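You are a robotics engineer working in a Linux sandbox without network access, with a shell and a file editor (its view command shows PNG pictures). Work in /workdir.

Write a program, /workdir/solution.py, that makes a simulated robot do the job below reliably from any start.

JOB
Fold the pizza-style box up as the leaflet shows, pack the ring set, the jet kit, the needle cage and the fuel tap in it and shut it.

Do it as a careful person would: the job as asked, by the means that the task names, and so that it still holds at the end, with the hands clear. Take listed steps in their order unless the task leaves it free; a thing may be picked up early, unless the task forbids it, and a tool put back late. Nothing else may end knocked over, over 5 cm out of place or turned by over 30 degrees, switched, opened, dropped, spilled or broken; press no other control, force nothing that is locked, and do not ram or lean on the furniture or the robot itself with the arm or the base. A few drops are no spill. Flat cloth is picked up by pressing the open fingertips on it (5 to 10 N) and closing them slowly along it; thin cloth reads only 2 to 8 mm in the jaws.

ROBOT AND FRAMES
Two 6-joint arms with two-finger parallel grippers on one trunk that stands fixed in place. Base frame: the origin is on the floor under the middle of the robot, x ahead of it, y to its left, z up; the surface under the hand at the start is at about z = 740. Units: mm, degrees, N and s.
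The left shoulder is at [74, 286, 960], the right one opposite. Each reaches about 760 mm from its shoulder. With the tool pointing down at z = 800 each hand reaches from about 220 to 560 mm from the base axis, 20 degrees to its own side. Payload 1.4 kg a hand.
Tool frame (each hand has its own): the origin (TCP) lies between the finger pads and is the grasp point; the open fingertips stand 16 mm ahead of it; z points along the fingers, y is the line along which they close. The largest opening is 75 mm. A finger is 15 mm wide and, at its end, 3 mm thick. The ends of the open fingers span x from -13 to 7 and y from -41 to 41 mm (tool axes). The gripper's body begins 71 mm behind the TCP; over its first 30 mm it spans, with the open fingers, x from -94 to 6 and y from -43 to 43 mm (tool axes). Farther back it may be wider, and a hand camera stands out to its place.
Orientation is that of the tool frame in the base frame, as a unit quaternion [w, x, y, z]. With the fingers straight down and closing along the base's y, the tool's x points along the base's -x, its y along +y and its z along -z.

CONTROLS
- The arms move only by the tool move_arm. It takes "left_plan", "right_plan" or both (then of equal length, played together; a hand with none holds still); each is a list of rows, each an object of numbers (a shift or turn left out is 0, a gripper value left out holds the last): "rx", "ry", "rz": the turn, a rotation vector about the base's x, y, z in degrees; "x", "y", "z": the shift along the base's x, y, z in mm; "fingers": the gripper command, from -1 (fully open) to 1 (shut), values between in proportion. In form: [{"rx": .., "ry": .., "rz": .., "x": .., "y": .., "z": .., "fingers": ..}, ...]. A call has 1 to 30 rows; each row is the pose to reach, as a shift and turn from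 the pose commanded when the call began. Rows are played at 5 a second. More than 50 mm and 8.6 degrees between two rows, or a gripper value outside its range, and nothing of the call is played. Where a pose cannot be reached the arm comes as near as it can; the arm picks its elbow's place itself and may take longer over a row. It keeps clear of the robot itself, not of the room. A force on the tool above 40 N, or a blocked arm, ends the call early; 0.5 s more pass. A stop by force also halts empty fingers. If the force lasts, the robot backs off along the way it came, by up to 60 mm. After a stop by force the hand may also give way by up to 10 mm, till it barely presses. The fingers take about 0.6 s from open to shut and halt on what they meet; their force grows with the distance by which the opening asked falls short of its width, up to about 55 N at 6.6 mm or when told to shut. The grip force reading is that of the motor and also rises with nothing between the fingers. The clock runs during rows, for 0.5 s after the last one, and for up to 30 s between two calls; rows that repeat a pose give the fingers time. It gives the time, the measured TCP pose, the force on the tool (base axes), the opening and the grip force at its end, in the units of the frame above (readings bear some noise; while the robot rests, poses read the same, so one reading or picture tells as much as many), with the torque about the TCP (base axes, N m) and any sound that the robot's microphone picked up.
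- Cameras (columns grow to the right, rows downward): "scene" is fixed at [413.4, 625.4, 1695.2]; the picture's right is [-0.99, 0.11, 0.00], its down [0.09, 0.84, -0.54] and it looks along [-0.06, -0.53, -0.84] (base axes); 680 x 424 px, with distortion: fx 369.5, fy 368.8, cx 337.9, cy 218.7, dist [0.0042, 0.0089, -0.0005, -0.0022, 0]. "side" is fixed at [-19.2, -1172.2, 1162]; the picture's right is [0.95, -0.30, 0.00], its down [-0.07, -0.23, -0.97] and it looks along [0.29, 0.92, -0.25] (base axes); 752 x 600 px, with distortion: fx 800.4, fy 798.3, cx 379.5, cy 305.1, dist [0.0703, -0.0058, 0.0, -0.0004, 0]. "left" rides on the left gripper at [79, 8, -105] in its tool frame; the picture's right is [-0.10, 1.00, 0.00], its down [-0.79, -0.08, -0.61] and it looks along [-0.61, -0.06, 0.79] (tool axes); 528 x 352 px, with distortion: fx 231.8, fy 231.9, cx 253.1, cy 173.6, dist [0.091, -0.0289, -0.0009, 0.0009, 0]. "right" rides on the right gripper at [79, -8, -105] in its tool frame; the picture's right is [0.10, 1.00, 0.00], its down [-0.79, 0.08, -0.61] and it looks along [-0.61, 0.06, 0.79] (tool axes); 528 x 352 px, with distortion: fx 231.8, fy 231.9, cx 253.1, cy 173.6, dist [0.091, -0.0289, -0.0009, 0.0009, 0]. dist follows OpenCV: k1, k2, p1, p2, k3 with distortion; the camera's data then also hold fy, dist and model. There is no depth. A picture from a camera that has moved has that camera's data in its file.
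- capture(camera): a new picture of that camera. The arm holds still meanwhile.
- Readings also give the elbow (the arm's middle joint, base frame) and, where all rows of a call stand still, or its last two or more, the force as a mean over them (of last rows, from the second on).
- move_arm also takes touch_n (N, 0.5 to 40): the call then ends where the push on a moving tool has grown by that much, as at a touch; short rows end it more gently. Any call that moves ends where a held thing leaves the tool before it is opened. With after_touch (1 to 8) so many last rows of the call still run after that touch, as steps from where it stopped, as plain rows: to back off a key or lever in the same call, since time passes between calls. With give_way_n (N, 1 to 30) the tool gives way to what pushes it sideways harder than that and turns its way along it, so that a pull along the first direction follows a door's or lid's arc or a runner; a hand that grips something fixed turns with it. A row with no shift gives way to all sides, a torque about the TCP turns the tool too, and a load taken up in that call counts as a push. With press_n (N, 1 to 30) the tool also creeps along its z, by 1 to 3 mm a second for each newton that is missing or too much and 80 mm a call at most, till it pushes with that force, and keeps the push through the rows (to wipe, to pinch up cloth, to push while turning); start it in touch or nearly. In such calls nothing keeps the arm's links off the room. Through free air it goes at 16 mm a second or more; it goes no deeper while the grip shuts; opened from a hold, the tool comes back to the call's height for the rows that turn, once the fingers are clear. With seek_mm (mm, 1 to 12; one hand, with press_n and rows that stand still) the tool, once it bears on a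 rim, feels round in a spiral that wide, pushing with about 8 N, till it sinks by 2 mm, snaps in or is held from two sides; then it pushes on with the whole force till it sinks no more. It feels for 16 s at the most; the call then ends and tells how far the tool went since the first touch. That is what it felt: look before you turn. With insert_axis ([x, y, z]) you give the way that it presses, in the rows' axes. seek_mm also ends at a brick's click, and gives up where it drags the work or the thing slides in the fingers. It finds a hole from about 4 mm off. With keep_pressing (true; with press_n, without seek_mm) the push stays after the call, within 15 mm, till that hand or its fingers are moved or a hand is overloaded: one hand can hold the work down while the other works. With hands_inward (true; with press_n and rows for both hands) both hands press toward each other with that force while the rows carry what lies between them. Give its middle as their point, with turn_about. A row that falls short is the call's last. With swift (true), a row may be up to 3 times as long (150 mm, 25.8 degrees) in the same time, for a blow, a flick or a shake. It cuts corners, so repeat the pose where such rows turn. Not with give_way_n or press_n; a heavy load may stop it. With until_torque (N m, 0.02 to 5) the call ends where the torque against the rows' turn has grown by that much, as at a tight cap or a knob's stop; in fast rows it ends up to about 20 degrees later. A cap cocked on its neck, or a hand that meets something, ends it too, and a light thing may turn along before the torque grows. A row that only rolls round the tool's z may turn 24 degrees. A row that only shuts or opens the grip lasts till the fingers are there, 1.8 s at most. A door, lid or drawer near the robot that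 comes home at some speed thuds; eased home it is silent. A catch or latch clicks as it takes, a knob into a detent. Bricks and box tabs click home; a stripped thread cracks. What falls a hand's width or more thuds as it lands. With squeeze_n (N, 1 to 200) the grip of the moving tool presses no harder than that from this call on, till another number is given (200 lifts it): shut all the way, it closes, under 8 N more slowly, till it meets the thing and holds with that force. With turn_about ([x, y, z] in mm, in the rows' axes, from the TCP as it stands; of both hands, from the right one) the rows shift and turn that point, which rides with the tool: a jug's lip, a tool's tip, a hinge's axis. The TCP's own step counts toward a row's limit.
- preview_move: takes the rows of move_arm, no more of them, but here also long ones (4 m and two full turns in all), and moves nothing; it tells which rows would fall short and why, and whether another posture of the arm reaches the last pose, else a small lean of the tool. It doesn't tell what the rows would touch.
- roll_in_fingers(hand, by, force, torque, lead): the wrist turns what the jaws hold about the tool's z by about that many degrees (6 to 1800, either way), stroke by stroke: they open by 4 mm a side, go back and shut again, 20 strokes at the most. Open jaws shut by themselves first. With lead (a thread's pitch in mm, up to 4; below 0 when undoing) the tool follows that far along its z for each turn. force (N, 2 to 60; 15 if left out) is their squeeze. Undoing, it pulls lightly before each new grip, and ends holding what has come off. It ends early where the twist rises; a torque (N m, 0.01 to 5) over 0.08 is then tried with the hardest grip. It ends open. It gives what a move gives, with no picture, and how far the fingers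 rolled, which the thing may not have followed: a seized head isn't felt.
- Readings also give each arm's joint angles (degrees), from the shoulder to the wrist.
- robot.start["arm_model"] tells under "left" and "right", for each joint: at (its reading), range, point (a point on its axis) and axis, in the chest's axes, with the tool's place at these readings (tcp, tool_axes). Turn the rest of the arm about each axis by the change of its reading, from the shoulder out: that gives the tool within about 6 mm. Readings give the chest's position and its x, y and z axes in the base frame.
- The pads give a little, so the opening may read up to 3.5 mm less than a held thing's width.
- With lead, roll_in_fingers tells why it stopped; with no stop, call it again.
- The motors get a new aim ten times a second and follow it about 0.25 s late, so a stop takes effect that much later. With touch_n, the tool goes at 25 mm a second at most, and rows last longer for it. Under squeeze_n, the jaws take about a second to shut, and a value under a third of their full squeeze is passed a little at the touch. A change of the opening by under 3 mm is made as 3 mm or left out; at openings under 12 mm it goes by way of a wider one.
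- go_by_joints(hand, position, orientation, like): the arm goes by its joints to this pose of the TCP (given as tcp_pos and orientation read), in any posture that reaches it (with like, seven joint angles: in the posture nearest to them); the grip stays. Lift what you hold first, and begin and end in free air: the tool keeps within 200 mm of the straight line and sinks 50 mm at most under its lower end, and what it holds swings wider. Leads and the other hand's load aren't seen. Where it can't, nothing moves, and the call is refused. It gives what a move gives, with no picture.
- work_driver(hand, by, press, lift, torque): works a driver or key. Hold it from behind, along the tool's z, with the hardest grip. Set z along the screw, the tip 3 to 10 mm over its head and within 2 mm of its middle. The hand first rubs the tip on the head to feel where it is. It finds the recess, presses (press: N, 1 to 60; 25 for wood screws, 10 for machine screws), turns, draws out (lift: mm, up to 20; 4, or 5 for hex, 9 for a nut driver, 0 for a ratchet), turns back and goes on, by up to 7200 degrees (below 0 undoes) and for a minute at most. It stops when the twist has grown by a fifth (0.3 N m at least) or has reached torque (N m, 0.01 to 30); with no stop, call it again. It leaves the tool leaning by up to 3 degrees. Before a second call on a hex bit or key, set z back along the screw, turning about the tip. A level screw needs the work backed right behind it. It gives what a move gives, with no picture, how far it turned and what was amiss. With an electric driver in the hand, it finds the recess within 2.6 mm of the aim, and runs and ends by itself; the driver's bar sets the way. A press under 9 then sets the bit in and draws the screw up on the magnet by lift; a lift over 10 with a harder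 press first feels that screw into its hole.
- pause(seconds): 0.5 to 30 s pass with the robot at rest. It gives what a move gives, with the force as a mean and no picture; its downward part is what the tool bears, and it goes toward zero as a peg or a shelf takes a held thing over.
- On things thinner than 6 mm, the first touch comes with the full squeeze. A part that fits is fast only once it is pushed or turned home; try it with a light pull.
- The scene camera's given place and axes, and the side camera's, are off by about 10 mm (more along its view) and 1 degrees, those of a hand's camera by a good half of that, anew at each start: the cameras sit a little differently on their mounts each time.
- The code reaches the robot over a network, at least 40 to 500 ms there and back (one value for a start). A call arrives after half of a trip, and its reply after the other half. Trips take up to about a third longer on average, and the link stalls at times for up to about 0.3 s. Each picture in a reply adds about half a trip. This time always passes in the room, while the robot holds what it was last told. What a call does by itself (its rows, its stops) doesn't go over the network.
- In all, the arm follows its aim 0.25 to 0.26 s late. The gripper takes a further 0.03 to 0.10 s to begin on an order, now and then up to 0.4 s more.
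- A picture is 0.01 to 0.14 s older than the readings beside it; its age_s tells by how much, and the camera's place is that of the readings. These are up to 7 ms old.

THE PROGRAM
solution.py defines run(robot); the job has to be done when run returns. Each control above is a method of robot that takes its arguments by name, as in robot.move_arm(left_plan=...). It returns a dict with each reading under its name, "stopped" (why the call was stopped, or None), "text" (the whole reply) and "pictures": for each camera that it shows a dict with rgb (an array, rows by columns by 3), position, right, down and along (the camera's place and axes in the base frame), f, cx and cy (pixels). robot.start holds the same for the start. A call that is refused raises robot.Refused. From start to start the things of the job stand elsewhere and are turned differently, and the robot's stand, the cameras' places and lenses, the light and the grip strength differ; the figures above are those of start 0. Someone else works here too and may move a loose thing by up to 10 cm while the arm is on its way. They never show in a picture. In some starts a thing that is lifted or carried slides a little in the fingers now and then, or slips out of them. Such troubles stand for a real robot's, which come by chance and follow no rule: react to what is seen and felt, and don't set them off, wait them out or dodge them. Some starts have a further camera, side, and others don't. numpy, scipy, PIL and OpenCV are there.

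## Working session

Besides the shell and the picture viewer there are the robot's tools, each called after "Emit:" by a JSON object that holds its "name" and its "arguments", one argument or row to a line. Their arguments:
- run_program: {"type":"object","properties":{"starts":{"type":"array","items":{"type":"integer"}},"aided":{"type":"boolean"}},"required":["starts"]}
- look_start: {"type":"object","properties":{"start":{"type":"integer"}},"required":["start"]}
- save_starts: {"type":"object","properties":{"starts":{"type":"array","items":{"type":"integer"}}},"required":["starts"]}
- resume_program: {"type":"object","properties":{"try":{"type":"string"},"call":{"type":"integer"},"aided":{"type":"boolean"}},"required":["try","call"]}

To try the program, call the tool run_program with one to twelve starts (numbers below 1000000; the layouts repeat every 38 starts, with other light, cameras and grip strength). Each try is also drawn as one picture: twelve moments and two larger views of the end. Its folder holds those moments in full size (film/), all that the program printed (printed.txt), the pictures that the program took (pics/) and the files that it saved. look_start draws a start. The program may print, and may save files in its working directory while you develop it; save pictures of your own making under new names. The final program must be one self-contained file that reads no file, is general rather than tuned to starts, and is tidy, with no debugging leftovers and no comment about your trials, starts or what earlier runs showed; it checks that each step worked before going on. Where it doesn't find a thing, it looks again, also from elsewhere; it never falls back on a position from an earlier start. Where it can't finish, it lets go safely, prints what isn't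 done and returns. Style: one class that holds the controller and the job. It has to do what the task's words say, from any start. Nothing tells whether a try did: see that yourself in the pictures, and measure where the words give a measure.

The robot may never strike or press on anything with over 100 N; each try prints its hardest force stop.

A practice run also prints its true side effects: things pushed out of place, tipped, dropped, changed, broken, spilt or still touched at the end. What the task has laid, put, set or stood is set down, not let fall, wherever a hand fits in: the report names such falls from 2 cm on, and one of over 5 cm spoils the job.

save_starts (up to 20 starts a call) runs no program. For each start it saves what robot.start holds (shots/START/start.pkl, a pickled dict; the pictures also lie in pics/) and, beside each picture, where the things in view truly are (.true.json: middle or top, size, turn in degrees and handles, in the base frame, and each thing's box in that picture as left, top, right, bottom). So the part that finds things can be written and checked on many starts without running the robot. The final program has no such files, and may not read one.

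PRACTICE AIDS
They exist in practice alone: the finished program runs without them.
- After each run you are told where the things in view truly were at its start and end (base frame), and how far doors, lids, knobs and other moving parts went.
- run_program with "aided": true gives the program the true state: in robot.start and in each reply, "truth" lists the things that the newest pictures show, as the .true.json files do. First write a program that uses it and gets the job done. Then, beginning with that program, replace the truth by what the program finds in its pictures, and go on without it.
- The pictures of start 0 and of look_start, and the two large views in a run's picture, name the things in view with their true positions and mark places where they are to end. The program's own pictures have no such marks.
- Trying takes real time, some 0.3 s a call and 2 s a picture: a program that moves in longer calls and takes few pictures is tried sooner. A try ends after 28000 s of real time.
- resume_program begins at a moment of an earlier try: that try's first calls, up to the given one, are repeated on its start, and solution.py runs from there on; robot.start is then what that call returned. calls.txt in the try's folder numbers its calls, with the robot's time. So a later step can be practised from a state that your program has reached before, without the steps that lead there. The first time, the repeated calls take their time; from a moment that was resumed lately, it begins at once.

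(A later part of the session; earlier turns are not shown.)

```bash
cd /workdir; cat src/b_vision.py src/d_look.py
```

```text
# ---------------------------------------------------------------- pictures

CAMERA_AXES = {h: turn(turn_of(np.array([[-0.098 * s, 0.995, 0], [-0.786, -0.077 * s, -0.613], [-0.61, -0.06 * s, 0.79]]).T))
               for h, s in SIDE.items()}
FINGER_OUTLINE = np.array([(6, 23, -48.5), (6, 20, -40), (6, 15.8, -30.4), (6, 10.7, -18.3), (6, 7.8, -11), (6, 6.1, -3.2),
                           (6, 3, 15.5), (6, 0, 16.3), (-4.6, 0, 16.3), (-11, 0, 10.2), (-22, 0, -3.8), (-33, 0, -22)])


def project(pic, points, R, c):
    """Pixels of points for a camera with the axes R at c."""
    local = (points - c) @ R
    x, y = (local[..., i] / np.maximum(local[..., 2], 1e-3) for i in (0, 1))
    k1, k2, p1, p2, _ = pic["dist"]
    r2 = np.minimum(x * x + y * y, 2.6)
    g = 1 + k1 * r2 + k2 * r2 * r2
    return np.stack([(x * g + 2 * p1 * x * y + p2 * (r2 + 2 * x * x)) * pic["f"] + pic["cx"],
                     (y * g + p1 * (r2 + 2 * y * y) + 2 * p2 * x * y) * pic["fy"] + pic["cy"]], -1)


def sample(image, pixels):
    flat = pixels.reshape(len(pixels), -1, 2).astype(np.float32)
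    values = cv2.remap(image, flat[..., 0], flat[..., 1], cv2.INTER_LINEAR, borderMode=cv2.BORDER_REPLICATE)
    return values.reshape(*pixels.shape[:-1], *image.shape[2:])


def peaks(values, at, span):
    """Place and height of each row's best peak, with a liking for the middle."""
    rows, best = np.arange(len(values)), np.argmax(values * np.exp(-0.5 * (at / span) ** 2), 1)
    j = np.clip(best, 1, len(at) - 2)
    a, b, c = values[rows, j - 1], values[rows, j], values[rows, j + 1]
    shift = np.clip(0.5 * (a - c) / np.minimum(a - 2 * b + c, -1e-6), -1, 1)
    return at[j] + (at[1] - at[0]) * shift, np.where((j == best) & (b >= a) & (b >= c), b, 0)


def inside(outline, points):
    a, b = np.asarray(outline, float), np.roll(outline, -1, 0)
    x, y = points[:, :1], points[:, 1:2]
    with np.errstate(all="ignore"):
        crossed = x < a[:, 0] + (y - a[:, 1]) * (b[:, 0] - a[:, 0]) / (b[:, 1] - a[:, 1])
    return (((a[:, 1] > y) != (b[:, 1] > y)) & crossed).sum(1) % 2 == 1


def cast(axes, shifts, c, points):
    """The first panel (or -1) on each ray from c, and its distance as a share of the point's."""
    share, hit = np.full(len(points), np.inf), np.full(len(points), -1)
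    for i, (R, shift) in enumerate(zip(axes, shifts)):
        eye, ray = (c - shift) @ R, (points - c) @ R
        with np.errstate(all="ignore"):
            s = (CARD * (eye[2] > CARD / 2) - eye[2]) / ray[:, 2]
            at = eye[:2] + ray[:, :2] * s[:, None]
            near = np.flatnonzero((s > 0) & (s < share) & (at > LOW[i, :2]).all(1) & (at < HIGH[i, :2]).all(1))
        near = near[inside(OUTLINES[i], at[near])]
        for slot in SLOTS if i == 0 else ():
            near = near[~inside(slot, at[near])]
        share[near], hit[near] = s[near], i
    return hit, share


def edge_samples():
    """Points along the blank's cut edges and creases: panel, place, direction, whether on a crease."""
    rows = []
    for i, outline in [*enumerate(OUTLINES), *((0, np.array(slot[::-1], float)) for slot in SLOTS)]:
        for a, b in zip(outline, np.roll(outline, -1, 0)):
            length = np.linalg.norm(b - a)
            n = int((length - 2) / 5)
            rows += [(i, *(a + unit(b - a) * (1.5 + (k + 0.5) / n * (length - 3))), *unit(b - a), 0) for k in range(n)]
    for name in CREASES:
        _, middle, axis, outline = PANELS[name]
        ends = [(vec(*p) - middle) @ axis for p in outline if abs((vec(*p) - middle) @ (-axis[1], axis[0])) < 0.1]
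        if name not in ("wall top", "inner wall"):
            rows += [(NAMES.index(name), *(middle + vec(*axis) * s), *axis, 1) for s in np.arange(min(ends) + 7, max(ends) - 6, 9)]
    rows = np.array(rows)
    return rows[:, 0].astype(int), rows[:, 1:3], rows[:, 3:5], rows[:, 5] > 0


EDGE_PANEL, EDGE_AT, EDGE_WAY, EDGE_IS_CREASE = edge_samples()


def camera_mount(pic, hand, width):
    """A hand camera's axes and place in the tool frame, from the fingers' outline, and the share that fits."""
    light = cv2.GaussianBlur(np.log(pic["rgb"].astype(np.float32).max(2) + 20), (0, 0), 0.7)
    rows = []
    for s in (-1, 1):
        outline = FINGER_OUTLINE[2:-1] * (1, s, 1) + (0, s * width / 2, 0)
        for a, b in zip(outline, outline[1:]):
            n = max(3, int(np.linalg.norm(b - a) / 2))
            rows += [(*(a + (b - a) * (k + 0.5) / n), *unit(b - a), s) for k in range(n)]
    points, ways, signs = np.split(np.array(rows), [3, 6], 1)

    def pose(x):
        return turn(x[3:]) @ CAMERA_AXES[hand], vec(79, 8 * SIDE[hand], -105) + x[:3]

    def seen(x):
        u = project(pic, points, *pose(x))
        return u, unit(project(pic, points + ways, *pose(x)) - u)[:, ::-1] * (-1, 1) * signs

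    grid = [np.r_[CAMERA_AXES[hand] @ d, 0, 0, 0] for d in product(*[np.arange(-12, 13, step) for step in (1.5, 1.5, 4)])]
    u, normal = np.array([project(pic, points, *pose(x)) for x in grid]), seen(np.zeros(6))[1]
    x = grid[np.argmax(np.minimum(sample(light, u + 2 * normal) - sample(light, u - 2 * normal), 0.4).sum(1))]
    prior = np.diag(vec(6, 6, 6, 0.3, 0.3, 0.3) ** -2)
    for span in (4, 3, 2):
        (u, normal), at = seen(x), np.arange(-span - 1, span + 1.1, 0.5)
        profile = np.exp(sample(light, u[:, None] + normal[:, None] * at[:, None]))
        offset, height = peaks(profile[:, 4:] - profile[:, :-4], at[2:-2], span)
        found = u + normal * offset[:, None]
        for _ in range(3):
            miss, *nudged = (((project(pic, points, *pose(x + e)) - found) * normal).sum(1)[height > 6]
                             for e in np.vstack([np.zeros(6), np.eye(6) * 0.05]))
            J, weight = (np.array(nudged) - miss).T / 0.05, 2 / (1 + (miss / 0.7) ** 2)
            x = x - np.linalg.solve(J.T @ (J * weight[:, None]) + prior, J.T @ (weight * miss) + prior @ x)
    return pose(x), (abs(miss) < 0.8).sum() / len(points)


def own_hand_mask(pic, mount, width):
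    """Where a hand camera sees its own fingers and gripper."""
    mask = np.zeros(pic["rgb"].shape[:2], np.uint8)
    shapes = [np.vstack([(6, 24, -70), FINGER_OUTLINE, (-58, 0, -40), (6, 0, -70)]) * (1, s, 1) + (0, s * width / 2, 0) for s in (-1, 1)]
    shapes.append(np.array([(6, s * y, z) for s in (-1, 1) for y, z in ((66, -66), (66, -85), (60, -100))[::s]]))
    for shape in shapes:
        cv2.fillPoly(mask, [project(pic, shape, *mount).astype(np.int32)], 1)
    mask[315:, 60:470] = 1
    return cv2.dilate(mask, np.ones((7, 7), np.uint8))

    # ------------------------------------------------------------ looking

    def capture(self, camera):
        return self.robot.capture(camera=camera)["pictures"][camera]

    def camera(self, name, pic):
        """A camera's true axes and place, and the axis and the pivot (none for a shift) of each of its errors."""
        if name in HANDS:
            p, R, places, axes = self.arm(name)
            return R @ self.mount[name][0], p + R @ self.mount[name][1], [*zip(axes, places), *((a, None) for a in np.eye(3))]
        error = self.state[ERRORS[name]]
        c, R = pic["position"] + error[:3], turn(turn_of(np.array([pic["right"], pic["down"], pic["along"]]).T))
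        return turn(error[3:]) @ R, c, [(a, pivot) for pivot in (None, c) for a in np.eye(3)]

    def panels(self):
        """The panels' axes and shifts in the base frame."""
        (origin, axes), (Rs, shifts) = self.box(), frames(self.angles())
        return axes @ Rs, origin + shifts @ axes.T

    def hidden(self, name, pic):
        """Where the hands and the arms stand in a picture."""
        R, c, _ = self.camera(name, pic)
        mask = own_hand_mask(pic, self.mount[name], self.width(name)) if name in HANDS else np.zeros(pic["rgb"].shape[:2], np.uint8)
        for hand in (h for h in HANDS if h != name):
            p, tool, places, _ = self.arm(hand)
            points = hand_points(self.width(hand)) @ tool.T + p
            cube = np.array(list(product((-45, 45), repeat=3)))
            for lump in (points[:48], points[48:], *(np.vstack([a + cube, b + cube]) for a, b in zip(places[1:4], places[2:5]))):
                lump = lump[((lump - c) @ R)[:, 2] > 15]
                if len(lump) > 2:
                    cv2.fillConvexPoly(mask, cv2.convexHull(project(pic, lump, R, c).clip(-3000, 3000).astype(np.int32)), 1)
        return cv2.dilate(mask, np.ones((3, 3), np.uint8)).astype(np.float32)

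    def match_edges(self, name, pic, layers, span):
        """Seeks each edge that should show within span pixels of its place."""
        (R, c, _), (axes, shifts), (warmth, light, mask) = self.camera(name, pic), self.panels(), layers
        Rs, ts, on_crease = axes[EDGE_PANEL], shifts[EDGE_PANEL], EDGE_IS_CREASE
        from_above = ((c - ts) * Rs[:, :, 2]).sum(1) > CARD / 2
        way = np.einsum("nij,nj->ni", Rs[:, :, :2], EDGE_WAY)
        outward = np.cross(way, Rs[:, :, 2])
        local = np.c_[EDGE_AT, CARD * from_above]
        points = np.einsum("nij,nj->ni", Rs, local) + ts
        u, depth = project(pic, points, R, c), (points - c) @ R
        along = unit(project(pic, points + way, R, c) - u + 1e-9)
        normal = along[:, ::-1] * (-1, 1)
        scale = ((project(pic, points + outward, R, c) - u) * normal).sum(1)
        normal, scale = normal * np.sign(scale)[:, None], abs(scale)
        due = (depth[:, 2] > 20) & (np.hypot(depth[:, 0], depth[:, 1]) < 1.5 * depth[:, 2]) & (scale > 0.12)
        due &= (u > 3).all(1) & (u < vec(*mask.shape[::-1]) - 4).all(1) & (sample(mask, u[:, None])[:, 0] < 0.5)
        due &= cast(axes, shifts, c, points - outward * 0.5)[1] > 0.985
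        behind = cast(axes, shifts, c, points + outward * np.maximum(2.5, 2 / np.maximum(scale, 0.1))[:, None])[0]
        flat = np.r_[True, abs(self.state[36:]) < 12][EDGE_PANEL]
        due &= np.where(on_crease, flat & from_above & (span <= 8), behind < 0)
        at = np.arange(-span - 1, span + 1.1, 0.5)
        pixels = u[:, None] + normal[:, None] * at[:, None]
        profile, covered = sample(warmth, pixels), sample(mask, pixels) > 0.5
        offset, height = peaks((profile[:, :-4] - profile[:, 4:]) * ~covered[:, 2:-2], at[2:-2], span)
        found = height > 12
        aside, groove = (normal * 3 * scale[:, None])[on_crease, None], 0
        for s in np.linspace(-4, 4, 5):
            line = pixels[on_crease, 2:-2] + (along * s * pic["f"] / depth[:, 2:])[on_crease, None]
            middle = (2 * sample(light, line) + sample(light, line + aside / 3) + sample(light, line - aside / 3)) / 4
            groove = groove + ((sample(light, line + aside) + sample(light, line - aside)) / 2 / (middle + 1) - 1) / 5
        offset[on_crease], height = peaks(groove, at[2:-2], span)
        found[on_crease] = (height > 0.02) & (height < 0.25) & ~covered[on_crease].any(1)
        keep = due & found
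        return (EDGE_PANEL[keep], local[keep], (u + normal * offset[:, None])[keep], normal[keep],
                np.where(on_crease, 0.3, 1)[keep], np.bincount(EDGE_PANEL[due], minlength=len(NAMES)))

    def look(self, name, pic=None, spans=(20, 12, 7, 4, 3)):
        """Fits the box's model to a picture, which corrects the box's pose, its angles and the camera's errors."""
        pic = pic or self.capture(name)
        rgb = cv2.GaussianBlur(pic["rgb"].astype(np.float32), (0, 0), 0.7)
        layers = 1.3 * rgb[..., 0] - rgb[..., 2], rgb[..., 0] + rgb[..., 1], self.hidden(name, pic)
        before, prior = self.state.copy(), np.linalg.inv(self.cov)
        for span in spans:
            panel, local, found, normal, trust, due = self.match_edges(name, pic, layers, span)
            for _ in range(3):
                (R, c, errors), (axes, shifts), (origin, box) = self.camera(name, pic), self.panels(), self.box()
                points = np.einsum("nij,nj->ni", axes[panel], local) + shifts[panel]
                u = project(pic, points, R, c)
                miss = ((u - found) * normal).sum(1)
                slope = np.stack([((project(pic, points + e / 10, R, c) - u) * normal).sum(1) * 10 for e in np.eye(3)], 1)

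                def effect(axis, pivot):
                    return slope @ axis if pivot is None else np.radians((np.cross(axis, points - pivot) * slope).sum(1))

                J = np.zeros((len(miss), len(before)))
                J[:, ERRORS[name]] = -np.array([effect(*error) for error in errors]).T
                J[:, BOX] = np.c_[slope, np.array([effect(axis, origin) for axis in (box[:, 0], box[:, 1], UP)]).T]
                for i, (_, middle, axis, _) in enumerate(list(PANELS.values())[1:]):
                    J[:, 36 + i] = CARRIED_BY[panel, i] * effect(axes[i + 1] @ (*axis, 0), axes[i + 1] @ (*middle, CARD / 2) + shifts[i + 1])
                weight = trust / (1 + (miss * 5 / span) ** 2) / max(1.2, span / 3) ** 2
                information = J.T @ (J * weight[:, None]) + prior
                self.state = self.state - np.linalg.solve(information, J.T @ (weight * miss) + prior @ (self.state - before))
        self.cov = np.linalg.inv((information + information.T) / 2)
        return np.bincount(panel[abs(miss) < 1.2], minlength=len(NAMES)), due

    def calibrate(self, hand):
        pic = self.capture(hand)
        mount, share = camera_mount(pic, hand, self.width(hand))
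        if share > 0.6:
            self.mount[hand] = mount
        self.look(hand, pic)
        return share > 0.6
```

```bash
cd /workdir; cat src/e_fold.py
```

```text
    # ------------------------------------------------------------ folding

    def choose(self, options, what):
        """The best of (score, option) pairs."""
        if not options:
            raise Unfinished(what)
        return max(options, key=lambda pair: pair[0])[1]

    def leanings(self, hand, p, leans=(0, 15, 30), rolls=range(-105, 106, 30), swings=(0,)):
        """Tool axes for a hand at p: leaning out along the arm, swung across it and rolled, each with a small cost."""
        origin, axes = self.box()
        arm = origin + axes @ p - vec(60, 300 * SIDE[hand], 0)
        for lean, swing, roll in product(leans, swings, rolls):
            yield (axes.T @ rz(atan(arm[1], arm[0])) @ ry(-lean) @ rx(swing) @ rz(roll) @ DOWN,
                   (abs(lean) + abs(swing)) / 30 + abs(roll) / 100)

    def holds(self, hand, spots, obstacles):
        """The ways in which a hand can press the blank down: score, spot, pose, and balls where it is and where it is sent."""
        found = []
        for spot in spots:
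            for R, cost in self.leanings(hand, spot, (0, 15, 30), swings=(-15, 0, 15)):
                tip = fingertip(R, -UP)
                score, path = self.rate(hand, [(spot - R @ tip, R)], 0, obstacles)
                if score > 2:
                    sunk = path[0] + self.give(hand, path[0], np.r_[-UP * HOLD, tip])
                    centres, radii = (np.concatenate(part) for part in zip(balls(hand, path[0]), balls(hand, sunk)))
                    if (box_distance(centres, *CROSSBAR) - radii).min() > 15:
                        found.append((score / 2 - cost, spot, (spot - R @ tip, R), centres, radii))
        if self.holder == hand:
            p, R = self.pose(hand, self.aim[hand])
            sunk = self.aim[hand] + self.give(hand, self.aim[hand], self.load[hand])
            spot = p + R @ self.load[hand][3:]
            if min(np.linalg.norm(spot - s) for s in spots) < 20 and self.rate(hand, [(p, R)], 0, obstacles)[0] > 2:
                found.append((8, spot, None, *(np.concatenate(part) for part in zip(balls(hand, self.aim[hand]), balls(hand, sunk)))))
        return found

    def team(self, options, spots, obstacles, what):
        """Picks a stroke from (score, hand, joint path, lines of push, plan) and sets the other hand to hold the blank for it."""
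        pairs = []
        for hand in HANDS:
            strokes = sorted((o for o in options if o[1] == hand), key=lambda o: -o[0])[:60]
            holds = self.holds(OTHER[hand], spots, obstacles) if strokes else []
            if not holds:
                continue
            scores, places, _, centres, radii = (np.array(part, float) if i != 2 else part for i, part in enumerate(zip(*holds)))
            for score, _, path, pushes, plan in strokes:
                own, size = (np.concatenate(part) for part in zip(*(balls(hand, q) for q in path)))
                gap = (cdist(centres.reshape(-1, 3), own) - size - radii.reshape(-1, 1)).reshape(len(holds), -1).min(1)
                twist = np.max([abs(np.cross(at - places, force)[:, 2]) for at, force in pushes], 0)
                total = np.where(gap > 30, score + scores + np.minimum(gap, 60) / 3 - (twist / 200) ** 2, -np.inf)
                if np.isfinite(total.max()):
                    pairs.append((total.max(), (hand, holds[total.argmax()][2], plan, gap[total.argmax()], twist[total.argmax()])))
        hand, pose, plan, *_ = self.choose(pairs, what)
        if pose is not None:
            self.let_go()
            (p, R), tip = pose, fingertip(pose[1], -UP)
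            self.travel(OTHER[hand], self.nearest(OTHER[hand], p + UP * 16, R), 0, rest=0)
            poses, loads = self.landing(pose, tip, HOLD, 16)
            self.follow(OTHER[hand], poses, load=loads, rest=0)
            self.holder = OTHER[hand]
        return hand, plan

    def landing(self, pose, at, force, height):
        """Poses and loads that set the tool down gently from a height and then press with a force."""
        heights, forces = np.arange(height - 6, 0, -5), [*np.arange(0, min(force, 4), 1.3), *np.arange(4, force, 4), force]
        return ([(pose[0] + UP * z, pose[1]) for z in heights] + [pose] * len(forces),
                [np.r_[-UP * f, at] for f in [0] * len(heights) + forces])

    def let_go(self):
        if self.holder:
            hand, self.holder = self.holder, None
            p, R = self.pose(hand, self.aim[hand])
            self.play({hand: [self.aim[hand], self.nearest(hand, p + UP * 25, R)]}, loads={hand: np.zeros(6)}, rest=0)

    def spots(self, name):
        """Where a fingertip may hold the blank while this panel is folded."""
        rows = [-55, -20, 20, 55] + [115, 170, 230] * bool(self.angles()["back wall"] < 10 and name != "front wall")
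        return [vec(x, y, CARD) for x in (-45, 0, 45) for y in rows]

    def edge_grip(self, name, flip, lean, along, a, tilt, depth=12, angles={}):
        """The pose that holds a wall standing at this angle by its faces, with the tool tilted inward over its crease."""
        middle, axis, out, up = crease(name, angles)
        pointing = out * sin(tilt) - up * cos(tilt)
        closing = flip * np.cross(axis, pointing)
        R = np.c_[np.cross(closing, pointing), closing, pointing] @ ry(lean)
        tip = fingertip(R, pointing) * (1, 0, 1)
        return middle + axis * along + (out * cos(a) + up * sin(a)) * (STRADDLE[name][2] - depth) - R @ tip, R

    def ear_grip(self, name, flip, wall, a, lean=0):
        """The pose that holds an ear by its faces, for this angle of its wall and of the ear."""
        middle, axis, out, up = crease(name, {PANELS[name][0]: wall})
        closing = flip * unit((up * cos(a) - out * sin(a)) * (1, 1, 0))
        return (middle + (out * cos(a) + up * sin(a)) * 38 + axis * np.sign(axis[2]) * 24,
                np.c_[np.cross(UP, closing), closing, -UP] @ ry(lean))

    def turn_ear(self, name, low, high, goes=4):
        """Grips an ear and turns it in well past its place, till it stays between two angles."""
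        wall, full = PANELS[name][0], min((low + 13) / 0.6, 168)
        for go in range(goes + 1):
            slope, start, options = self.angles()[wall], self.angles()[name], []
            if low <= start <= high:
                return
            if go == goes:
                raise Unfinished(f"turn in the {name}")
            for end in (full, 130) if start < 55 else (full,) if start < low else (low - 22,):
                picks = np.linspace(start, end, 7)
                obstacles = [self.obstacles({name: a, wall: 88}, [name, wall]) for a in picks]
                for hand, flip, lean in product(["right"], (-1, 1), (-12, 0, 12)):
                    score, path = self.rate(hand, [self.ear_grip(name, flip, slope if a == start else 87, a, lean) for a in picks], 3, obstacles)
                    if score > 0 and abs(np.diff(path, axis=0)).max() < 60:
                        cost = min(abs(path[0] - self.aim[hand]).max(), 60) / 20 + abs(lean) / 6 + (full - end) / 6
                        options.append((score - cost, hand, path, [(vec(0, 0, 0), vec(0, 0, 0))], (flip, lean, end, path)))
            hand, (flip, lean, end, path) = self.team(options, self.spots("floor"), obstacles[-1:], f"reach the {name}")
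            p, R = self.ear_grip(name, flip, slope, start, lean)
            self.travel(hand, self.nearest(hand, p + UP * 34, R), 34, later=path)
            self.look(hand)
            slope, start = self.angles()[wall], self.angles()[name]
            p, R = self.ear_grip(name, flip, slope, start, lean)
            self.follow(hand, [(p + UP * z, R) for z in (26, 16, 7, 0)], free=True)
            self.note(self.grip(hand, 0, 30))
            angles = [*np.linspace(start, end, 2 + int(abs(end - start) / 8))[1:], end]
            self.follow(hand, [self.ear_grip(name, flip, 88, a, lean) for a in angles])
            rest = 0.6 * end - 5 if end > start else low + 6
            self.follow(hand, [self.ear_grip(name, flip, 89, a, lean) for a in np.linspace(end, rest, 2 + int(abs(end - rest) / 8))[1:]])
            p, R = self.pose(hand)
            self.follow(hand, [(p + UP * z, R) for z in (0, 0, 0, 15, 35, 55)], [0, 26], np.zeros(6), free=True, squeeze_n=200)
            self.doubt(PLACE, (3, 3, 1))
            self.expect(name, rest - 4, 10)
            self.expect(wall, max(slope, 80), 6)
            self.look(hand)

    def take_wall(self, hand, name, grip, squeeze):
        """Comes down over a raised wall's edge and grips it."""
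        def pose():
            a = self.angles()[name]
            return self.edge_grip(name, *grip, a, np.clip(a - 90, -10, 0))

        self.travel(hand, self.nearest(hand, pose()[0] + UP * 35, pose()[1]), 34)
        self.look(hand)
        p, R = pose()
        self.follow(hand, [(p - R[:, 2] * z, R) for z in (26, 16, 7, 0)], free=True)
        return self.grip(hand, 0, squeeze) > 1.2

    def slide(self, goal, goes=5):
        """Slides and turns the box to a place (x, y, turn in the base frame) by one of its raised sides."""
        def carried(pose, share):
            miss = (goal - self.state[PLACE]) * share
            return rz(miss[2]) @ pose[0] + self.box()[1].T @ vec(*miss[:2], 0), rz(miss[2]) @ pose[1]

        for _ in range(goes):
            if np.linalg.norm((goal - self.state[PLACE]) / (12, 18, 5)) < 1:
                return
            options = []
            for name in (n for n in ("left side", "right side") if self.angles()[n] > 55):
                a = self.angles()[name]
                obstacles = [self.obstacles({}, [n for n in NAMES if name in lineage(n)]), self.obstacles(dict.fromkeys(CREASES, 0))]
                for hand, *grip in product(HANDS, (-1, 1), (-30, -15, 0, 15, 30), (-50, -25, 0, 25, 50)):
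                    pose = self.edge_grip(name, *grip, a, np.clip(a - 90, -10, 0))
                    for share in (1, 0.6, 0.3):
                        score, path = self.rate(hand, [pose, carried(pose, share)], 30, obstacles)
                        if score > 2 and abs(path[1] - path[0]).max() < 120:
                            cost = abs(grip[1]) / 8 + abs(grip[2] - 25) / 30 + abs(path[0] - self.aim[hand]).max() / 30
                            options.append((score + 30 * share - cost, (hand, name, grip, share, path)))
                        if score > 2 or len(path) < 2:
                            break
            hand, name, grip, share, path = self.choose(options, "move the box")
            self.let_go()
            self.make_room(hand, path)
            if self.take_wall(hand, name, grip, 30):
                p, R = self.pose(hand)
                end = carried((p + UP * 3, R), share)
                self.follow(hand, [(p + UP * 3, R)] + self.line((p + UP * 3, R), end, 20) + [(end[0] - UP * 3, end[1])], free=True)
                (p1, R1), (origin, axes) = self.pose(hand), self.box()
                swing = turn_of(R1 @ R.T)[2]
                self.state[PLACE] += (*(axes @ (p1 - rz(swing) @ p))[:2], swing)
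            p, R = self.pose(hand)
            self.grip(hand, 30)
            self.follow(hand, [(p + UP * z, R) for z in (15, 35, 55)], free=True)
            self.doubt(PLACE, (6, 6, 3))
            self.doubt(ANGLE[name], 6)
            self.look(hand)
        raise Unfinished("move the box to where it can be folded")

    def drag(self, shift):
        """Slides the flat blank by a fingertip; the shift is in the base frame."""
        self.let_go()
        step, obstacles = self.box()[1].T @ vec(*shift, 0), [self.obstacles()]
        options = []
        for hand, spot in product(HANDS, self.spots("floor")):
            for R, cost in self.leanings(hand, spot):
                p = spot - R @ fingertip(R, -UP)
                score, path = self.rate(hand, [(p, R), (p + step, R)], 0, obstacles)
                if score > 2:
                    options.append((score - cost - np.linalg.norm(spot[:2] - (0, 40)) / 30 - abs(path[0] - self.aim[hand]).max() / 30, (hand, (p, R), path)))
        hand, (p, R), path = self.choose(options, "slide the blank")
        self.travel(hand, self.nearest(hand, p + UP * 16, R), 0, rest=0, later=path)
        tip, way = fingertip(R, -UP), self.line((p, R), (p + step, R), 15)
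        poses, loads = self.landing((p, R), tip, 8, 16)
        loads += [np.r_[unit(step) * 5 - UP * 8, tip]] * (len(way) + 1) + [np.r_[-UP * 4, tip], np.zeros(6)]
        self.follow(hand, poses + way + [way[-1]] * 3 + [(p + step + UP * z, R) for z in (25, 60)], load=loads, free=True)
        self.state[:2] += shift
        self.doubt(PLACE, (8, 8, 3))
        self.look(hand)

    def straddle(self, name, flip, lean, along, start, end, tilt):
        """The poses, openings and angles by which one finger folds a panel while the other stands on the card inside its crease."""
        middle, axis, out, up = crease(name, self.angles())
        strip, ahead, length, _ = STRADDLE[name]

        def edge(a, reach=length):
            b = 0.6 * a + ahead
            return vec(strip * cos(b) + reach * cos(a) + 1.5 * sin(a), strip * sin(b) + reach * sin(a) - 1.5 * cos(a) - 1.5)

        inner, first = min(52, OPEN - 5.5 - edge(start)[0]), -2.4 if edge(start)[1] < 8 else 0
        steps, inner = [(first, OPEN, inner, start)], inner - 3
        overlap, reach = min(22, (edge(start) + (inner, 0)) @ (-sin(first), cos(first))), None
        for a in np.linspace(start, end, 2 + int((end - start) / (6 if first else 8))):
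            at = edge(a, reach or length) + (inner, 0)
            phi = atan(at[1], at[0])
            if a > tilt + 92 and start < 50:
                break
            if reach is None:
                phi = min(phi - np.degrees(np.arcsin(min(1, overlap / np.linalg.norm(at)))), first + a - start) if a < 90 else tilt
                if phi > tilt + 2 and start < 32:
                    break
                phi = min(phi, tilt, first + a - start)
                if a > phi + 90:
                    reach = length - at @ (-sin(phi), cos(phi)) / sin(a - phi)
                    at = edge(a, reach) + (inner, 0)
            steps.append((phi, at @ (cos(phi), sin(phi)), inner, a))
        poses = []
        for phi, width, inner, _ in steps:
            closing, pointing = -flip * (out * cos(phi) + up * sin(phi)), out * sin(phi) - up * cos(phi)
            R = np.c_[np.cross(closing, pointing), closing, pointing] @ ry(lean)
            tip = fingertip(R, -up, width, flip) * (1, 0, 1) + (0, flip * width / 2, 0)
            poses.append((middle + axis * along - out * inner + up * (CARD / 2 + 3 * max(0, sin(phi))) - R @ tip, R))
        return poses, [step[1] for step in steps], [step[-1] for step in steps]

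    def fold_flat(self, name, goal, goes=8):
        """Folds a panel that hangs on a flat one, in as many goes as it takes till it stays at the goal angle."""
        shares = {name: 0.6, "inner wall": 0.4} if name == "wall top" else {name: 1}
        end, moved = (goal + 9 * len(shares)) / 0.6, [n for n in NAMES if name in lineage(n)]
        for go in range(goes + 1):
            start = sum(self.angles()[n] for n in shares)
            if start > goal - 4:
                return
            if go == goes:
                raise Unfinished(f"fold the {name}")
            options, obstacles = [], {}
            for hand, flip, lean, along in product(HANDS, (-1, 1), (-20, -10, 0, 10, 20, 35), STRADDLE[name][3]):
                for tilt in (40, 33, 26):
                    poses, widths, angles = self.straddle(name, flip, lean, along, start, end, tilt)
                    picks = 0, len(poses) // 2, -1
                    for a in (angles[i] for i in picks if angles[i] not in obstacles):
                        obstacles[a] = self.obstacles({n: a * share for n, share in shares.items()}, moved)
                    score, path = self.rate(hand, [poses[i] for i in picks], [widths[i] for i in picks], [obstacles[angles[i]] for i in picks])
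                    if score > 0:
                        away = abs(path[0] - self.aim[hand]).max()
                        options.append((min(score, 8) + tilt / 3 - abs(lean) / 6 - abs(along) / 100 - min(away, 40) / 10, (hand, flip, lean, along, tilt)))
                        break
            hand, flip, lean, along, tilt = self.choose(options, f"reach the {name}")
            self.let_go()
            poses, _, _ = self.straddle(name, flip, lean, along, start, end, tilt)
            p, R = poses[0]
            if np.linalg.norm(self.pose(hand)[0] - p - UP * 20) > 55 or start < 12 or np.linalg.norm(turn_of(self.pose(hand)[1] @ R.T)) > 8:
                self.travel(hand, self.nearest(hand, p + UP * 16, R), OPEN, later=[self.solve(hand, *poses[-1])[0]])
                self.look(hand)
            start = sum(self.angles()[n] for n in shares)
            poses, widths, angles = self.straddle(name, flip, lean, along, start, end, tilt)
            tip, flat = fingertip(R, -UP) * (1, 0, 1), start < 12
            down, loads = self.lead_in(hand, *self.landing(poses[0], tip + (0, flip * (10 if flat else 30), 0), 16, 16))
            press = [np.r_[-UP * PRESS, tip + (0, flip * w / 2, 0)] for w in widths[1:]]
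            if start < 50:
                self.follow(hand, down + [poses[1]] * 2, [OPEN] * len(down) + [widths[1] - 2], loads, rest=0)
                first = [np.r_[-UP * PRESS, tip + (0, flip * y, 0)] for y in ((12, 20) if flat else (30, 30))]
                self.follow(hand, [poses[1]] * 2 + poses[2:], 0, first + press[1:], rest=0, squeeze_n=16)
            else:
                self.follow(hand, down + poses[1:2] + poses[1:], [OPEN] * len(down) + [w - 2 for w in widths[1:2] * 2 + widths[1:]],
                            loads + press[:1] + press, rest=2)
            (p, R), width = self.pose(hand), self.width(hand)
            opening = np.linspace(width, OPEN, 2 + int((OPEN - width) / 15))
            back = [(p + R @ (0, flip * (width - w) / 2, 0), R) for w in (*opening[1:], OPEN)]
            press = [np.r_[-UP * 10, tip + (0, flip * w / 2, 0)] for w in (*opening[1:], OPEN)]
            rest = max(start, 0.6 * angles[-1] - 9 * len(shares))
            p, R = self.straddle(name, flip, lean, along, rest, max(end, rest + 10), tilt)[0][0]
            lifted = back[-1][0] + UP * 20, back[-1][1]
            self.follow(hand, back + [lifted] + self.line(lifted, (p + UP * (16 + 40 * sin(rest)), R), 40), opening + 3,
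                        press + [np.zeros(6)], free=True, squeeze_n=200)
            self.doubt(PLACE, (5, 5, 1.5))
            for n, share in shares.items():
                self.expect(n, rest * share, 12)
            self.look(hand)

    def lead_in(self, hand, poses, loads):
        """Puts the way from where the hand is before these poses and loads."""
        here, (p, R) = self.pose(hand, self.aim[hand]), poses[0]
        if here[0][2] - p[2] < 12:
            return poses, loads
        lead = [(vec(*p[:2], here[0][2] - 5), R)]
        lead += self.line(lead[0], (p + UP * 6, R), 16)
        return lead + poses, [np.zeros(6)] * len(lead) + loads
```

```bash
cd /workdir; cat src/g_front.py src/h_lid.py dev.py sim.py solution.py lg.sh /tmp/dry.py
```

```text
    def fork(self, flip, lean, along, s, z, tilt, width):
        """The pose whose leading fingertip stands s before the front wall's crease and z over it, with the other finger behind it."""
        middle, axis, out, up = crease("front wall", {})
        closing, pointing = flip * (up * sin(tilt) - out * cos(tilt)), -out * sin(tilt) - up * cos(tilt)
        R = np.c_[np.cross(closing, pointing), closing, pointing] @ ry(lean)
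        tip = fingertip(R, pointing) * (1, 0, 1) + (0, flip * width / 2, 0)
        return (middle + axis * along + out * s + up * z - R @ tip, R), tip

    def rolling(self, wall, roll, tilt, gap, force, reach):
        """The fork's place, tilt, opening and push for these angles of the front wall and of what hangs on it."""
        top, way = wall + 0.6 * roll, wall + roll
        push = vec(-sin(way), cos(way))
        tip = 49 * vec(cos(wall), sin(wall)) + 6.8 * vec(cos(top), sin(top)) + reach * vec(cos(way), sin(way)) - push * CARD / 2
        behind = vec(cos(tilt), -sin(tilt))
        tip += behind * np.interp(way - tilt, (100, 150), (3, 0))
        width = (gap + CARD / 2 - tip @ (sin(wall), -cos(wall))) / (behind @ (sin(wall), -cos(wall)))
        return (*tip, tilt, np.clip(width, 0, 65), *(push * force), wall, roll)

    def roll_front(self):
        """Raises the front wall, lays its flaps over the ears and presses them down till their tabs click."""
        wall, bent = self.angles()["front wall"], self.angles()["wall top"] + self.angles()["inner wall"]
        first, last = (bent, 86) if bent < 86 else (bent - 12, bent - 12)
        steps = [self.rolling(wall - 8, bent - 12, 45, 14, 0, 37)]
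        for share in np.linspace(0, 1, 7):
            steps.append(self.rolling(wall + (88 - wall) * share, *(np.interp(share, (0, 0.6, 1), values) for values in (
                (first, last - 4, last), (45, 38, 32), (10, 0, 0), (0.5, 2, 2), (37, 35, 30)))))
        steps += [(-26, 60, 35, 32, 0, 0, 90, 90), (-22, 46, 15, 31, 0, -4, 82, 115), (-20, 22, 0, 27, 0, -5, 88, 150)]
        touched = ["front wall", "wall top", "inner wall", "left front ear", "right front ear"]
        picks = [steps[i] for i in (0, 2, 5, 8, -1)]
        obstacles = [self.obstacles({"front wall": wall, "wall top": top / 2, "inner wall": top / 2}, touched) for *_, wall, top in picks]
        options = []
        for hand, flip, lean, along in product(HANDS, (-1, 1), (-15, 0, 15), (44, 52, 60)):
            poses = [self.fork(flip, lean, flip * along, *step[:4])[0] for step in picks]
            score, path = self.rate(hand, poses, [step[3] for step in picks], obstacles)
            heel, room = self.solve(hand, *self.fork(flip, HEEL_LEAN, flip * along, -9, 16, 0, 10)[0])
            if min(score, room) > 0:
                options.append((score + min(room, 10) - abs(lean) / 5 - abs(along - 56) / 4, hand, path + [heel],
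                                [(poses[2][0], vec(0, 4, 0))], (flip, lean, flip * along)))
        hand, grip = self.team(options, self.spots("floor"), obstacles[-1:], "reach the front wall with both hands")
        self.note(hand, grip)
        poses, tips = zip(*(self.fork(*grip, *step[:4]) for step in steps))
        loads = [np.r_[0, -step[4], step[5], tip] for step, tip in zip(steps, tips)]
        widths = [step[3] for step in steps]
        p, R = poses[0]
        self.travel(hand, self.nearest(hand, p - R[:, 2] * 25, R), widths[0])
        self.look(hand)
        self.steer(hand, poses[:-3], widths[:-3], loads[:-3], (1, 3, 5, 7))
        for push in (0, 2, 4, 6, 6):
            rows = self.line(poses[-3], poses[-2], 35)[1:] + self.line(poses[-2], poses[-1], 25)
            self.follow(hand, rows, np.linspace(widths[-2], widths[-1], len(rows)), loads[-2], rest=0)
            self.follow(hand, [poses[-1]] * 2, None, loads[-1] - (0, 0, push, 0, 0, 0))
            if self.pose(hand)[0][2] < 52:
                break
            self.go(hand, *poses[-3], widths[-3], np.zeros(6), rest=2)
        flip, _, along = grip
        end = self.fork(flip, HEEL_LEAN, along, -9, 16, -2, 10)[0]
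        self.follow(hand, self.line(poses[-1], (end[0] + UP * 10, end[1]), 30), [24, 21, 18, 16], np.zeros(6), free=True)
        self.follow(hand, [end] * 3, 5, np.zeros(6))
        for force in (22, 26, 28, 28):
            self.follow(hand, [end] * 6, [5, 5, 5, 5, 11], [np.r_[-UP * min(f, force), HEEL] for f in (12, 18, 24, 28)])
            if "click" in self.reply["text"]:
                break
        self.follow(hand, [end] * 4, 30, [np.r_[-UP * f, HEEL] for f in (20, 15, 7, 0)])
        self.follow(hand, [(poses[-1][0] + UP * z, poses[-1][1]) for z in (30, 55, 70)], 30, np.zeros(6), free=True)
        self.snap(hand)

    def raise_lid(self):
        """Takes the lid by its flap and stands it up with the back wall."""
        flap = self.angles()["lid flap"]
        steps = [(a, 8 * min(1, a / 40), max(flap - 20, flap - a)) for a in np.linspace(0, 64, 13)]

        def poses(grip):
            return [self.edge_grip("lid flap", *grip, f, f - 90, 16, {"back wall": wall, "lid": lid}) for wall, lid, f in steps]

        picks = 0, 6, 12
        obstacles = [self.obstacles(dict(zip(("back wall", "lid", "lid flap"), steps[i])), ["lid flap", "lid"]) for i in picks]
        options = []
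        for hand, *grip in product(HANDS, (-1, 1), (-30, -15, 0, 15, 30), (0,)):
            score, path = self.rate(hand, [poses(grip)[i] for i in picks], 20, obstacles)
            if score > 0:
                options.append((score - abs(grip[1]) / 10, hand, path, [(vec(0, 200, 0), vec(0, 1, 0))], grip))
        _, hand, _, _, grip = max(options, key=lambda o: o[0])
        self.let_go()
        self.make_room("right", [self.solve("right", *self.pointer(vec(0, -45, 50), 20, 0))[0]])
        self.hold_floor()
        self.note(hand, grip)
        self.take_wall(hand, "lid flap", grip, 30)
        self.follow(hand, poses(grip)[1:], rest=2)
        self.snap("scene")
        self.follow(hand, poses(grip)[-2:4:-1])
        p, R = self.pose(hand)
        self.follow(hand, [(p - R[:, 2] * z, R) for z in (0, 0, 15, 35, 55)], 30, free=True, squeeze_n=200)
        self.expect("back wall", 25, 12)
        self.expect("lid", 3, 8)
        self.look(hand)

    def pointer(self, tip, tilt, roll):
        """The pose whose fingertips lie at a place, pointing down and by the tilt toward the lid's crease."""
        R = rx(tilt) @ rz(roll) @ DOWN
        return tip - R @ (0, 0, TIP), R

    def on_lid(self, wall, lid, reach, off):
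        """The place so far along the lid from its crease and so far off its outer face."""
        middle, _, out, up = crease("lid", {"back wall": wall})
        return middle + (out * cos(lid) + up * sin(lid)) * reach + (out * sin(lid) - up * cos(lid)) * (off + CARD / 2)

    def pusher(self, total, off=0):
        wall = np.interp(total, (0, 40, 115), (0, 40, 90))
        reach = np.interp(total, (20, 45, 75, 130, 160), (148, 120, 65, 65, 115))
        tip = self.on_lid(wall, total - wall, reach, off + np.interp(total, (20, 50), (12, 3)))
        return self.pointer(tip, -np.interp(total, (25, 45, 80, 130), (58, 65, 65, 30)), 0)

    def hold_floor(self):
        hand, spot = "right", vec(0, -45, CARD)
        R = rx(20) @ DOWN
        tip = fingertip(R, -UP)
        self.travel(hand, self.nearest(hand, spot - R @ tip + UP * 16, R), 0, rest=0)
        poses, loads = self.landing((spot - R @ tip, R), tip, HOLD, 16)
        self.follow(hand, poses, load=loads, rest=0)
        self.holder = hand

    def get_behind(self):
        total = self.angles()["back wall"] + self.angles()["lid"]
        p, R = self.pusher(total, 9)
        self.travel("left", self.nearest("left", p + (0, 45, 5), R), 0)
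        self.go("left", p, R, free=True)
        return total

    def stand_lid(self):
        total = self.get_behind()
        self.follow("left", [self.pusher(a) for a in np.linspace(total, 116, 14)])
        self.follow("left", [self.pusher(a) for a in np.linspace(110, 45, 9)] + [self.pusher(40, 15)], free=True)
        self.expect("back wall", 38, 8)
        self.expect("lid", 3, 5)
        self.look("right")
        self.let_go()
        p, R = self.pose("right")
        self.follow("right", [(p + UP * 25, R), (p + (0, -10, 50), R)], rest=0)

    def shut(self):
        self.holder = "left"
        self.travel("right", self.nearest("right", *self.pointer(vec(0, -115, 45), 50, 0)))
        self.look("right")
        self.go("right", *self.pointer(vec(0, -97, 36), 50, 0), free=True)
        self.follow("left", [self.pusher(a) for a in np.linspace(45, 122, 11)])
        for part in ((128, 134), (140, 146), (151, 156, 161)):
            self.follow("left", [self.pusher(a) for a in part])
            self.snap("right")
        self.mark("tuck")
        self.follow("right", [self.pointer(vec(0, y, z), 50, 0) for y, z in ((-105, 40), (-115, 58), (-112, 78), (-100, 80), (-87, 80), (-73, 80))])
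        self.snap("right")
        steps = [(164, 74), (167, 67), (170.5, 62)]
        self.play({"left": [self.nearest("left", *self.pusher(a)) for a, _ in steps],
                   "right": [self.nearest("right", *self.pointer(vec(0, -74 - (a - 164) / 2, z), 50, 0)) for a, z in steps]})
        self.go("right", *self.pointer(vec(0, -135, 95), 50, 0))
        self.snap("right")
        self.follow("left", [self.pusher(a) for a in (174, 177, 180, 182, 184)])
        self.snap("right")
        p, R = self.pusher(180)
        self.follow("left", [(p + UP * z, R) for z in (5, 15, 30, 60, 100)], load=np.zeros(6), rest=5)
        self.snap("right", "scene")
from sol import *
import sol,pickle,time,json
np.set_printoptions(precision=1,suppress=True,linewidth=200)
SH={'left side':'LS','right side':'RS','left front ear':'LFE','right front ear':'RFE','left back ear':'LBE','right back ear':'RBE','front wall':'FW','wall top':'WT','inner wall':'IW','back wall':'BW','lid':'LID','left lid wing':'LW','right lid wing':'RW','lid flap':'FL'}
def log(*a):
    with open('log.txt','a') as f: print(' '.join(' '.join(map(str,a)).split()).replace('[ ','['),file=f)
class Spy:
    def __init__(s,r): s.r=r; s.n=0; s.start=r.start; s.Refused=r.Refused; s.truth={}; s.take(r.start)
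    def take(s,rep):
        s.now={t['name']:t for t in rep.get('truth',[])}; s.truth.update(s.now); return rep
    def __getattr__(s,k):
        def f(**kw):
            s.n+=1; return s.take(getattr(s.r,k)(**kw))
        return f
def outline(s,name,pic,sc=2):
    im=cv2.resize(pic['rgb'],None,fx=sc,fy=sc,interpolation=cv2.INTER_CUBIC); R,c,_=s.camera(name,pic); A,S=s.panels()
    for P,Rp,t in zip(OUTLINES,A,S):
        Q=np.vstack([np.linspace(a,b,max(2,int(np.linalg.norm(a-b)/2))) for a,b in zip(P,np.roll(P,-1,0))])
        X=np.c_[Q,np.full(len(Q),3.*(((c-t)@Rp)[2]>1.5))]@Rp.T+t; vis=cast(A,S,c,X)[1]>.985
        for u in project(pic,X[vis&(((X-c)@R)[:,2]>20)],R,c).clip(-999,2000): cv2.circle(im,tuple(int(v) for v in ((u+.5)*sc-.5)*16),8,(255,0,0),-1,cv2.LINE_AA,4)
    return im[...,::-1]
class Dev(BoxPacker):
    aid=True
    def __init__(s,robot):
        super().__init__(Spy(robot)); s.old={}; log('start',time.strftime('%H:%M:%S'))
    def tang(s,t=None):
        t=s.robot.truth if t is None else t; return {k:t['pizza-style box '+k]['now'] for k in SH if 'pizza-style box '+k in t}
    def tbox(s):
        b=s.robot.truth.get('pizza-style box'); return b and vec(*b['centre'][:2],b['yaw'])
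    def usetruth(s):
        s.state[PLACE]=s.tbox(); s.cov[PLACE]=0; s.cov[:,PLACE]=0; s.cov[PLACE,PLACE]=.5
        for k,v in s.tang(s.robot.now).items(): s.expect(k,v,.5)
    def status(s):
        b=s.robot.truth.get('pizza-style box'); t=s.tang(); ch={k:v for k,v in t.items() if abs(v-s.old.get(k,0))>1.4}; s.old.update(ch)
        return (f"| {b['centre'][0]:.0f} {b['centre'][1]:.0f} {b['yaw']:.0f} {'t%d'%b['tilt'] if b['tilt'] else ''} " if b else '')+' '.join(f'{SH[k]}={v:.0f}' for k,v in ch.items())
    def play(s,paths,*a,**k):
        import inspect
        tag=next((f.function for f in inspect.stack(0)[1:] if f.function not in('follow','go','play','steer')),'')
        ok=super().play(paths,*a,**k); L=s.reply; msg=f"{s.robot.n} {L['t']:.0f}s {tag}"; B=s.box()[1]
        for h in paths:
            p,R=s.pose(h); g,G=s.pose(h,s.aim[h]); msg+=f" {h[0]}:{p.round()} e{p-g} a{turn_of(R@G.T).round()} F{(vec(*L[h+'_force'])@B).round()} w{L[h+'_width']:.0f}/{L[h+'_finger_force']:.0f} D{np.linalg.norm(s.sent[h][0]-s.reading(h)[0]):.0f}".replace('. ',' ').replace('.]',']').replace('-0 ','0 ').replace('-0]','0]')
        extra=[l[:170] for l in L['text'].split('\n') if not l.startswith(('t:','left_','right_','chest','left joints allow','right joints allow','stops so far'))]
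        log(msg,s.status(),extra or ''); return ok
    chunk=30; cap={}
    def note(s,*a): a[0]!='top' and log('  ',*a)
    def look(s,name,pic=None,**k):
        pic=pic or s.capture(name); keep=s.dump()
        pickle.dump(dict(name=name,pic=pic,me=keep,reply={k:v for k,v in s.reply.items() if k not in('pictures','truth')},box=s.tbox(),ang=s.tang(s.robot.now),truth=s.robot.now),open(f'look{s.robot.n:03d}.pkl','wb'))
        if s.aid: s.usetruth()
        before=s.pose(name)[0] if name in HANDS else s.state[PLACE]
        r=super().look(name,pic,**k); t=s.tang(s.robot.now)
        log(s.robot.n,' look',name,f'{r[0].sum()}/{r[1].sum()}','d',(s.pose(name)[0] if name in HANDS else s.state[PLACE])-before,*(['boxerr',s.state[PLACE]-s.tbox()] if s.tbox() is not None else ['box',s.state[PLACE]]),*[f'{SH[k]}={s.angles()[k]:.0f}({v:.0f})' for k,v in t.items() if abs(v-s.angles()[k])>2.5],s.status())
        cv2.imwrite(f'look{s.robot.n:03d}.jpg',outline(s,name,pic)); return r
    def choose(s,options,what):
        o=super().choose(options,what); log('  choose',what,len(options),round(max(x[0] for x in options),1),*[np.round(x[0]) if isinstance(x,tuple) and np.ndim(x[0])==1 else round(x) if isinstance(x,float) else x for x in o if isinstance(x,(str,float,int)) or isinstance(x,tuple) and np.ndim(x[0])==1]); return o
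    def team(s,options,*a):
        log('  strokes',[sum(o[1]==h for o in options) for h in HANDS]); return super().team(options,*a)
    def dump(s):
        import copy; return copy.deepcopy({k:v for k,v in s.__dict__.items() if k not in('robot','reply')})
    def mark(s,name):
        pickle.dump((s.dump(),s.robot.n,s.robot.truth,{k:v for k,v in s.reply.items() if k not in('pictures','truth')}),open(f'{name}.pkl','wb')); log('MARK',name,'call',s.robot.n,time.strftime('%H:%M:%S'))
    def restore(s,f):
        d,s.robot.n,t,s.reply=pickle.load(open('/workdir/runs/'+f+'.pkl','rb')); s.__dict__.update(d); s.robot.truth={**t,**s.robot.truth}
    def first(s):
        s.usetruth()
        for h in HANDS:
            p=vec(-10,30*SIDE[h],115); R=next(s.leanings(h,p,(15,),(0,)))[0]
            s.travel(h,s.nearest(h,p,R)); log('cal',s.calibrate(h),s.mount[h][1])
    def relook(s,f):
        d=pickle.load(open('/workdir/runs/'+f+'.pkl','rb')); s.__dict__.update(d['me']); s.reply=d['reply']; s.robot.n=int(f[-3:]); s.robot.truth={**d['truth'],**s.robot.truth}; s.robot.now=d['truth']; s.look(d['name'],d['pic'])
    def snap(s,*cams):
        for c in cams:
            pic=s.capture(c); keep=s.state.copy(),s.cov.copy(); s.usetruth(); cv2.imwrite(f'look{s.robot.n:03d}.jpg',outline(s,c,pic)); s.state,s.cov=keep
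"""kinematic stand-in for the robot: checks that the planning code runs"""
from dev import *
class Fake:
    class Refused(Exception): pass
    def __init__(s,n):
        s.start=pickle.load(open(f'/workdir/shots/{n}/start.pkl','rb')); s.start['truth']=json.load(open(f'/workdir/shots/{n}/pics/000_scene.true.json'))['things']; s.t=0
class Dry(Dev):
    aid=False
    def play(s,paths,widths={},loads={},rest=1,**k):
        import inspect
        tag=next((f.function for f in inspect.stack(0)[1:] if f.function not in('follow','go','play')),'')
        s.reply=dict(s.reply); s.robot.r.t+=.8+.2*(rest+max(map(len,paths.values())))
        for h,P in paths.items():
            p,R=forward(h,P[-1])[:2]; s.aim[h]=P[-1]; s.reply[h+'_tcp_pos']=p; s.reply[h+'_orientation']=np.roll(Rotation.from_matrix(R).as_quat(),1)
            if widths.get(h) is not None: s.reply[h+'_width']=min(75,np.ravel(widths[h])[-1])
            if h in loads: s.load[h]=np.atleast_2d(loads[h])[-1]
            m=min(inverse(h,*forward(h,q)[:2])[1] for q in P); g=min(gap_between(balls(h,q),balls(OTHER[h],s.aim[OTHER[h]])) for q in P)
            log(f'{s.robot.r.t:.0f}',tag,h,len(P),s.pose(h)[0].round(),P[-1].round(),'room',round(m),'gap',round(g),'clr',round(min(s.clearance(h,q,s.width(h),s.obstacles()) for q in P)))
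        return True
    def look(s,*a,**k): return np.ones(15)*50,np.ones(15)*50
    def grip(s,h,w,*a): s.reply[h+'_width']=w; return max(w,3)
    def calibrate(s,h): return True
    def snap(s,*a): pass
    def mark(s,n): log('MARK',n)
if __name__=='__main__':
    import sys,os,dev; os.chdir('/tmp'); open('log.txt','w')
    import solution; solution.Dev=Dry; t=time.time()
    try: solution.run(Fake(int(sys.argv[1])))
    finally: print(open('log.txt').read(),time.time()-t)
import sys; sys.path.insert(0,'/workdir')
from dev import *
def run(robot):
    s=Dev(robot); s.restore('058_start7/raised'); s.aid and s.usetruth()
    s.stand_lid()
    s.mark('stood')
    s.shut()
#!/bin/bash
R=$(ls -d /workdir/runs/*|tail -${K:-1}|head -1); echo $R $(date +%T); grep -vE "${V:-^zzz}" $R/log.txt | tail -${1:-60} | cut -c1-${W:-190}
import sys; sys.path.insert(0,'/workdir')
from sim import *
import os,solution; os.chdir('/tmp'); open('log.txt','w')
solution.Dev=Dry
try: solution.run(Fake(7))
finally: print(open('log.txt').read())
```

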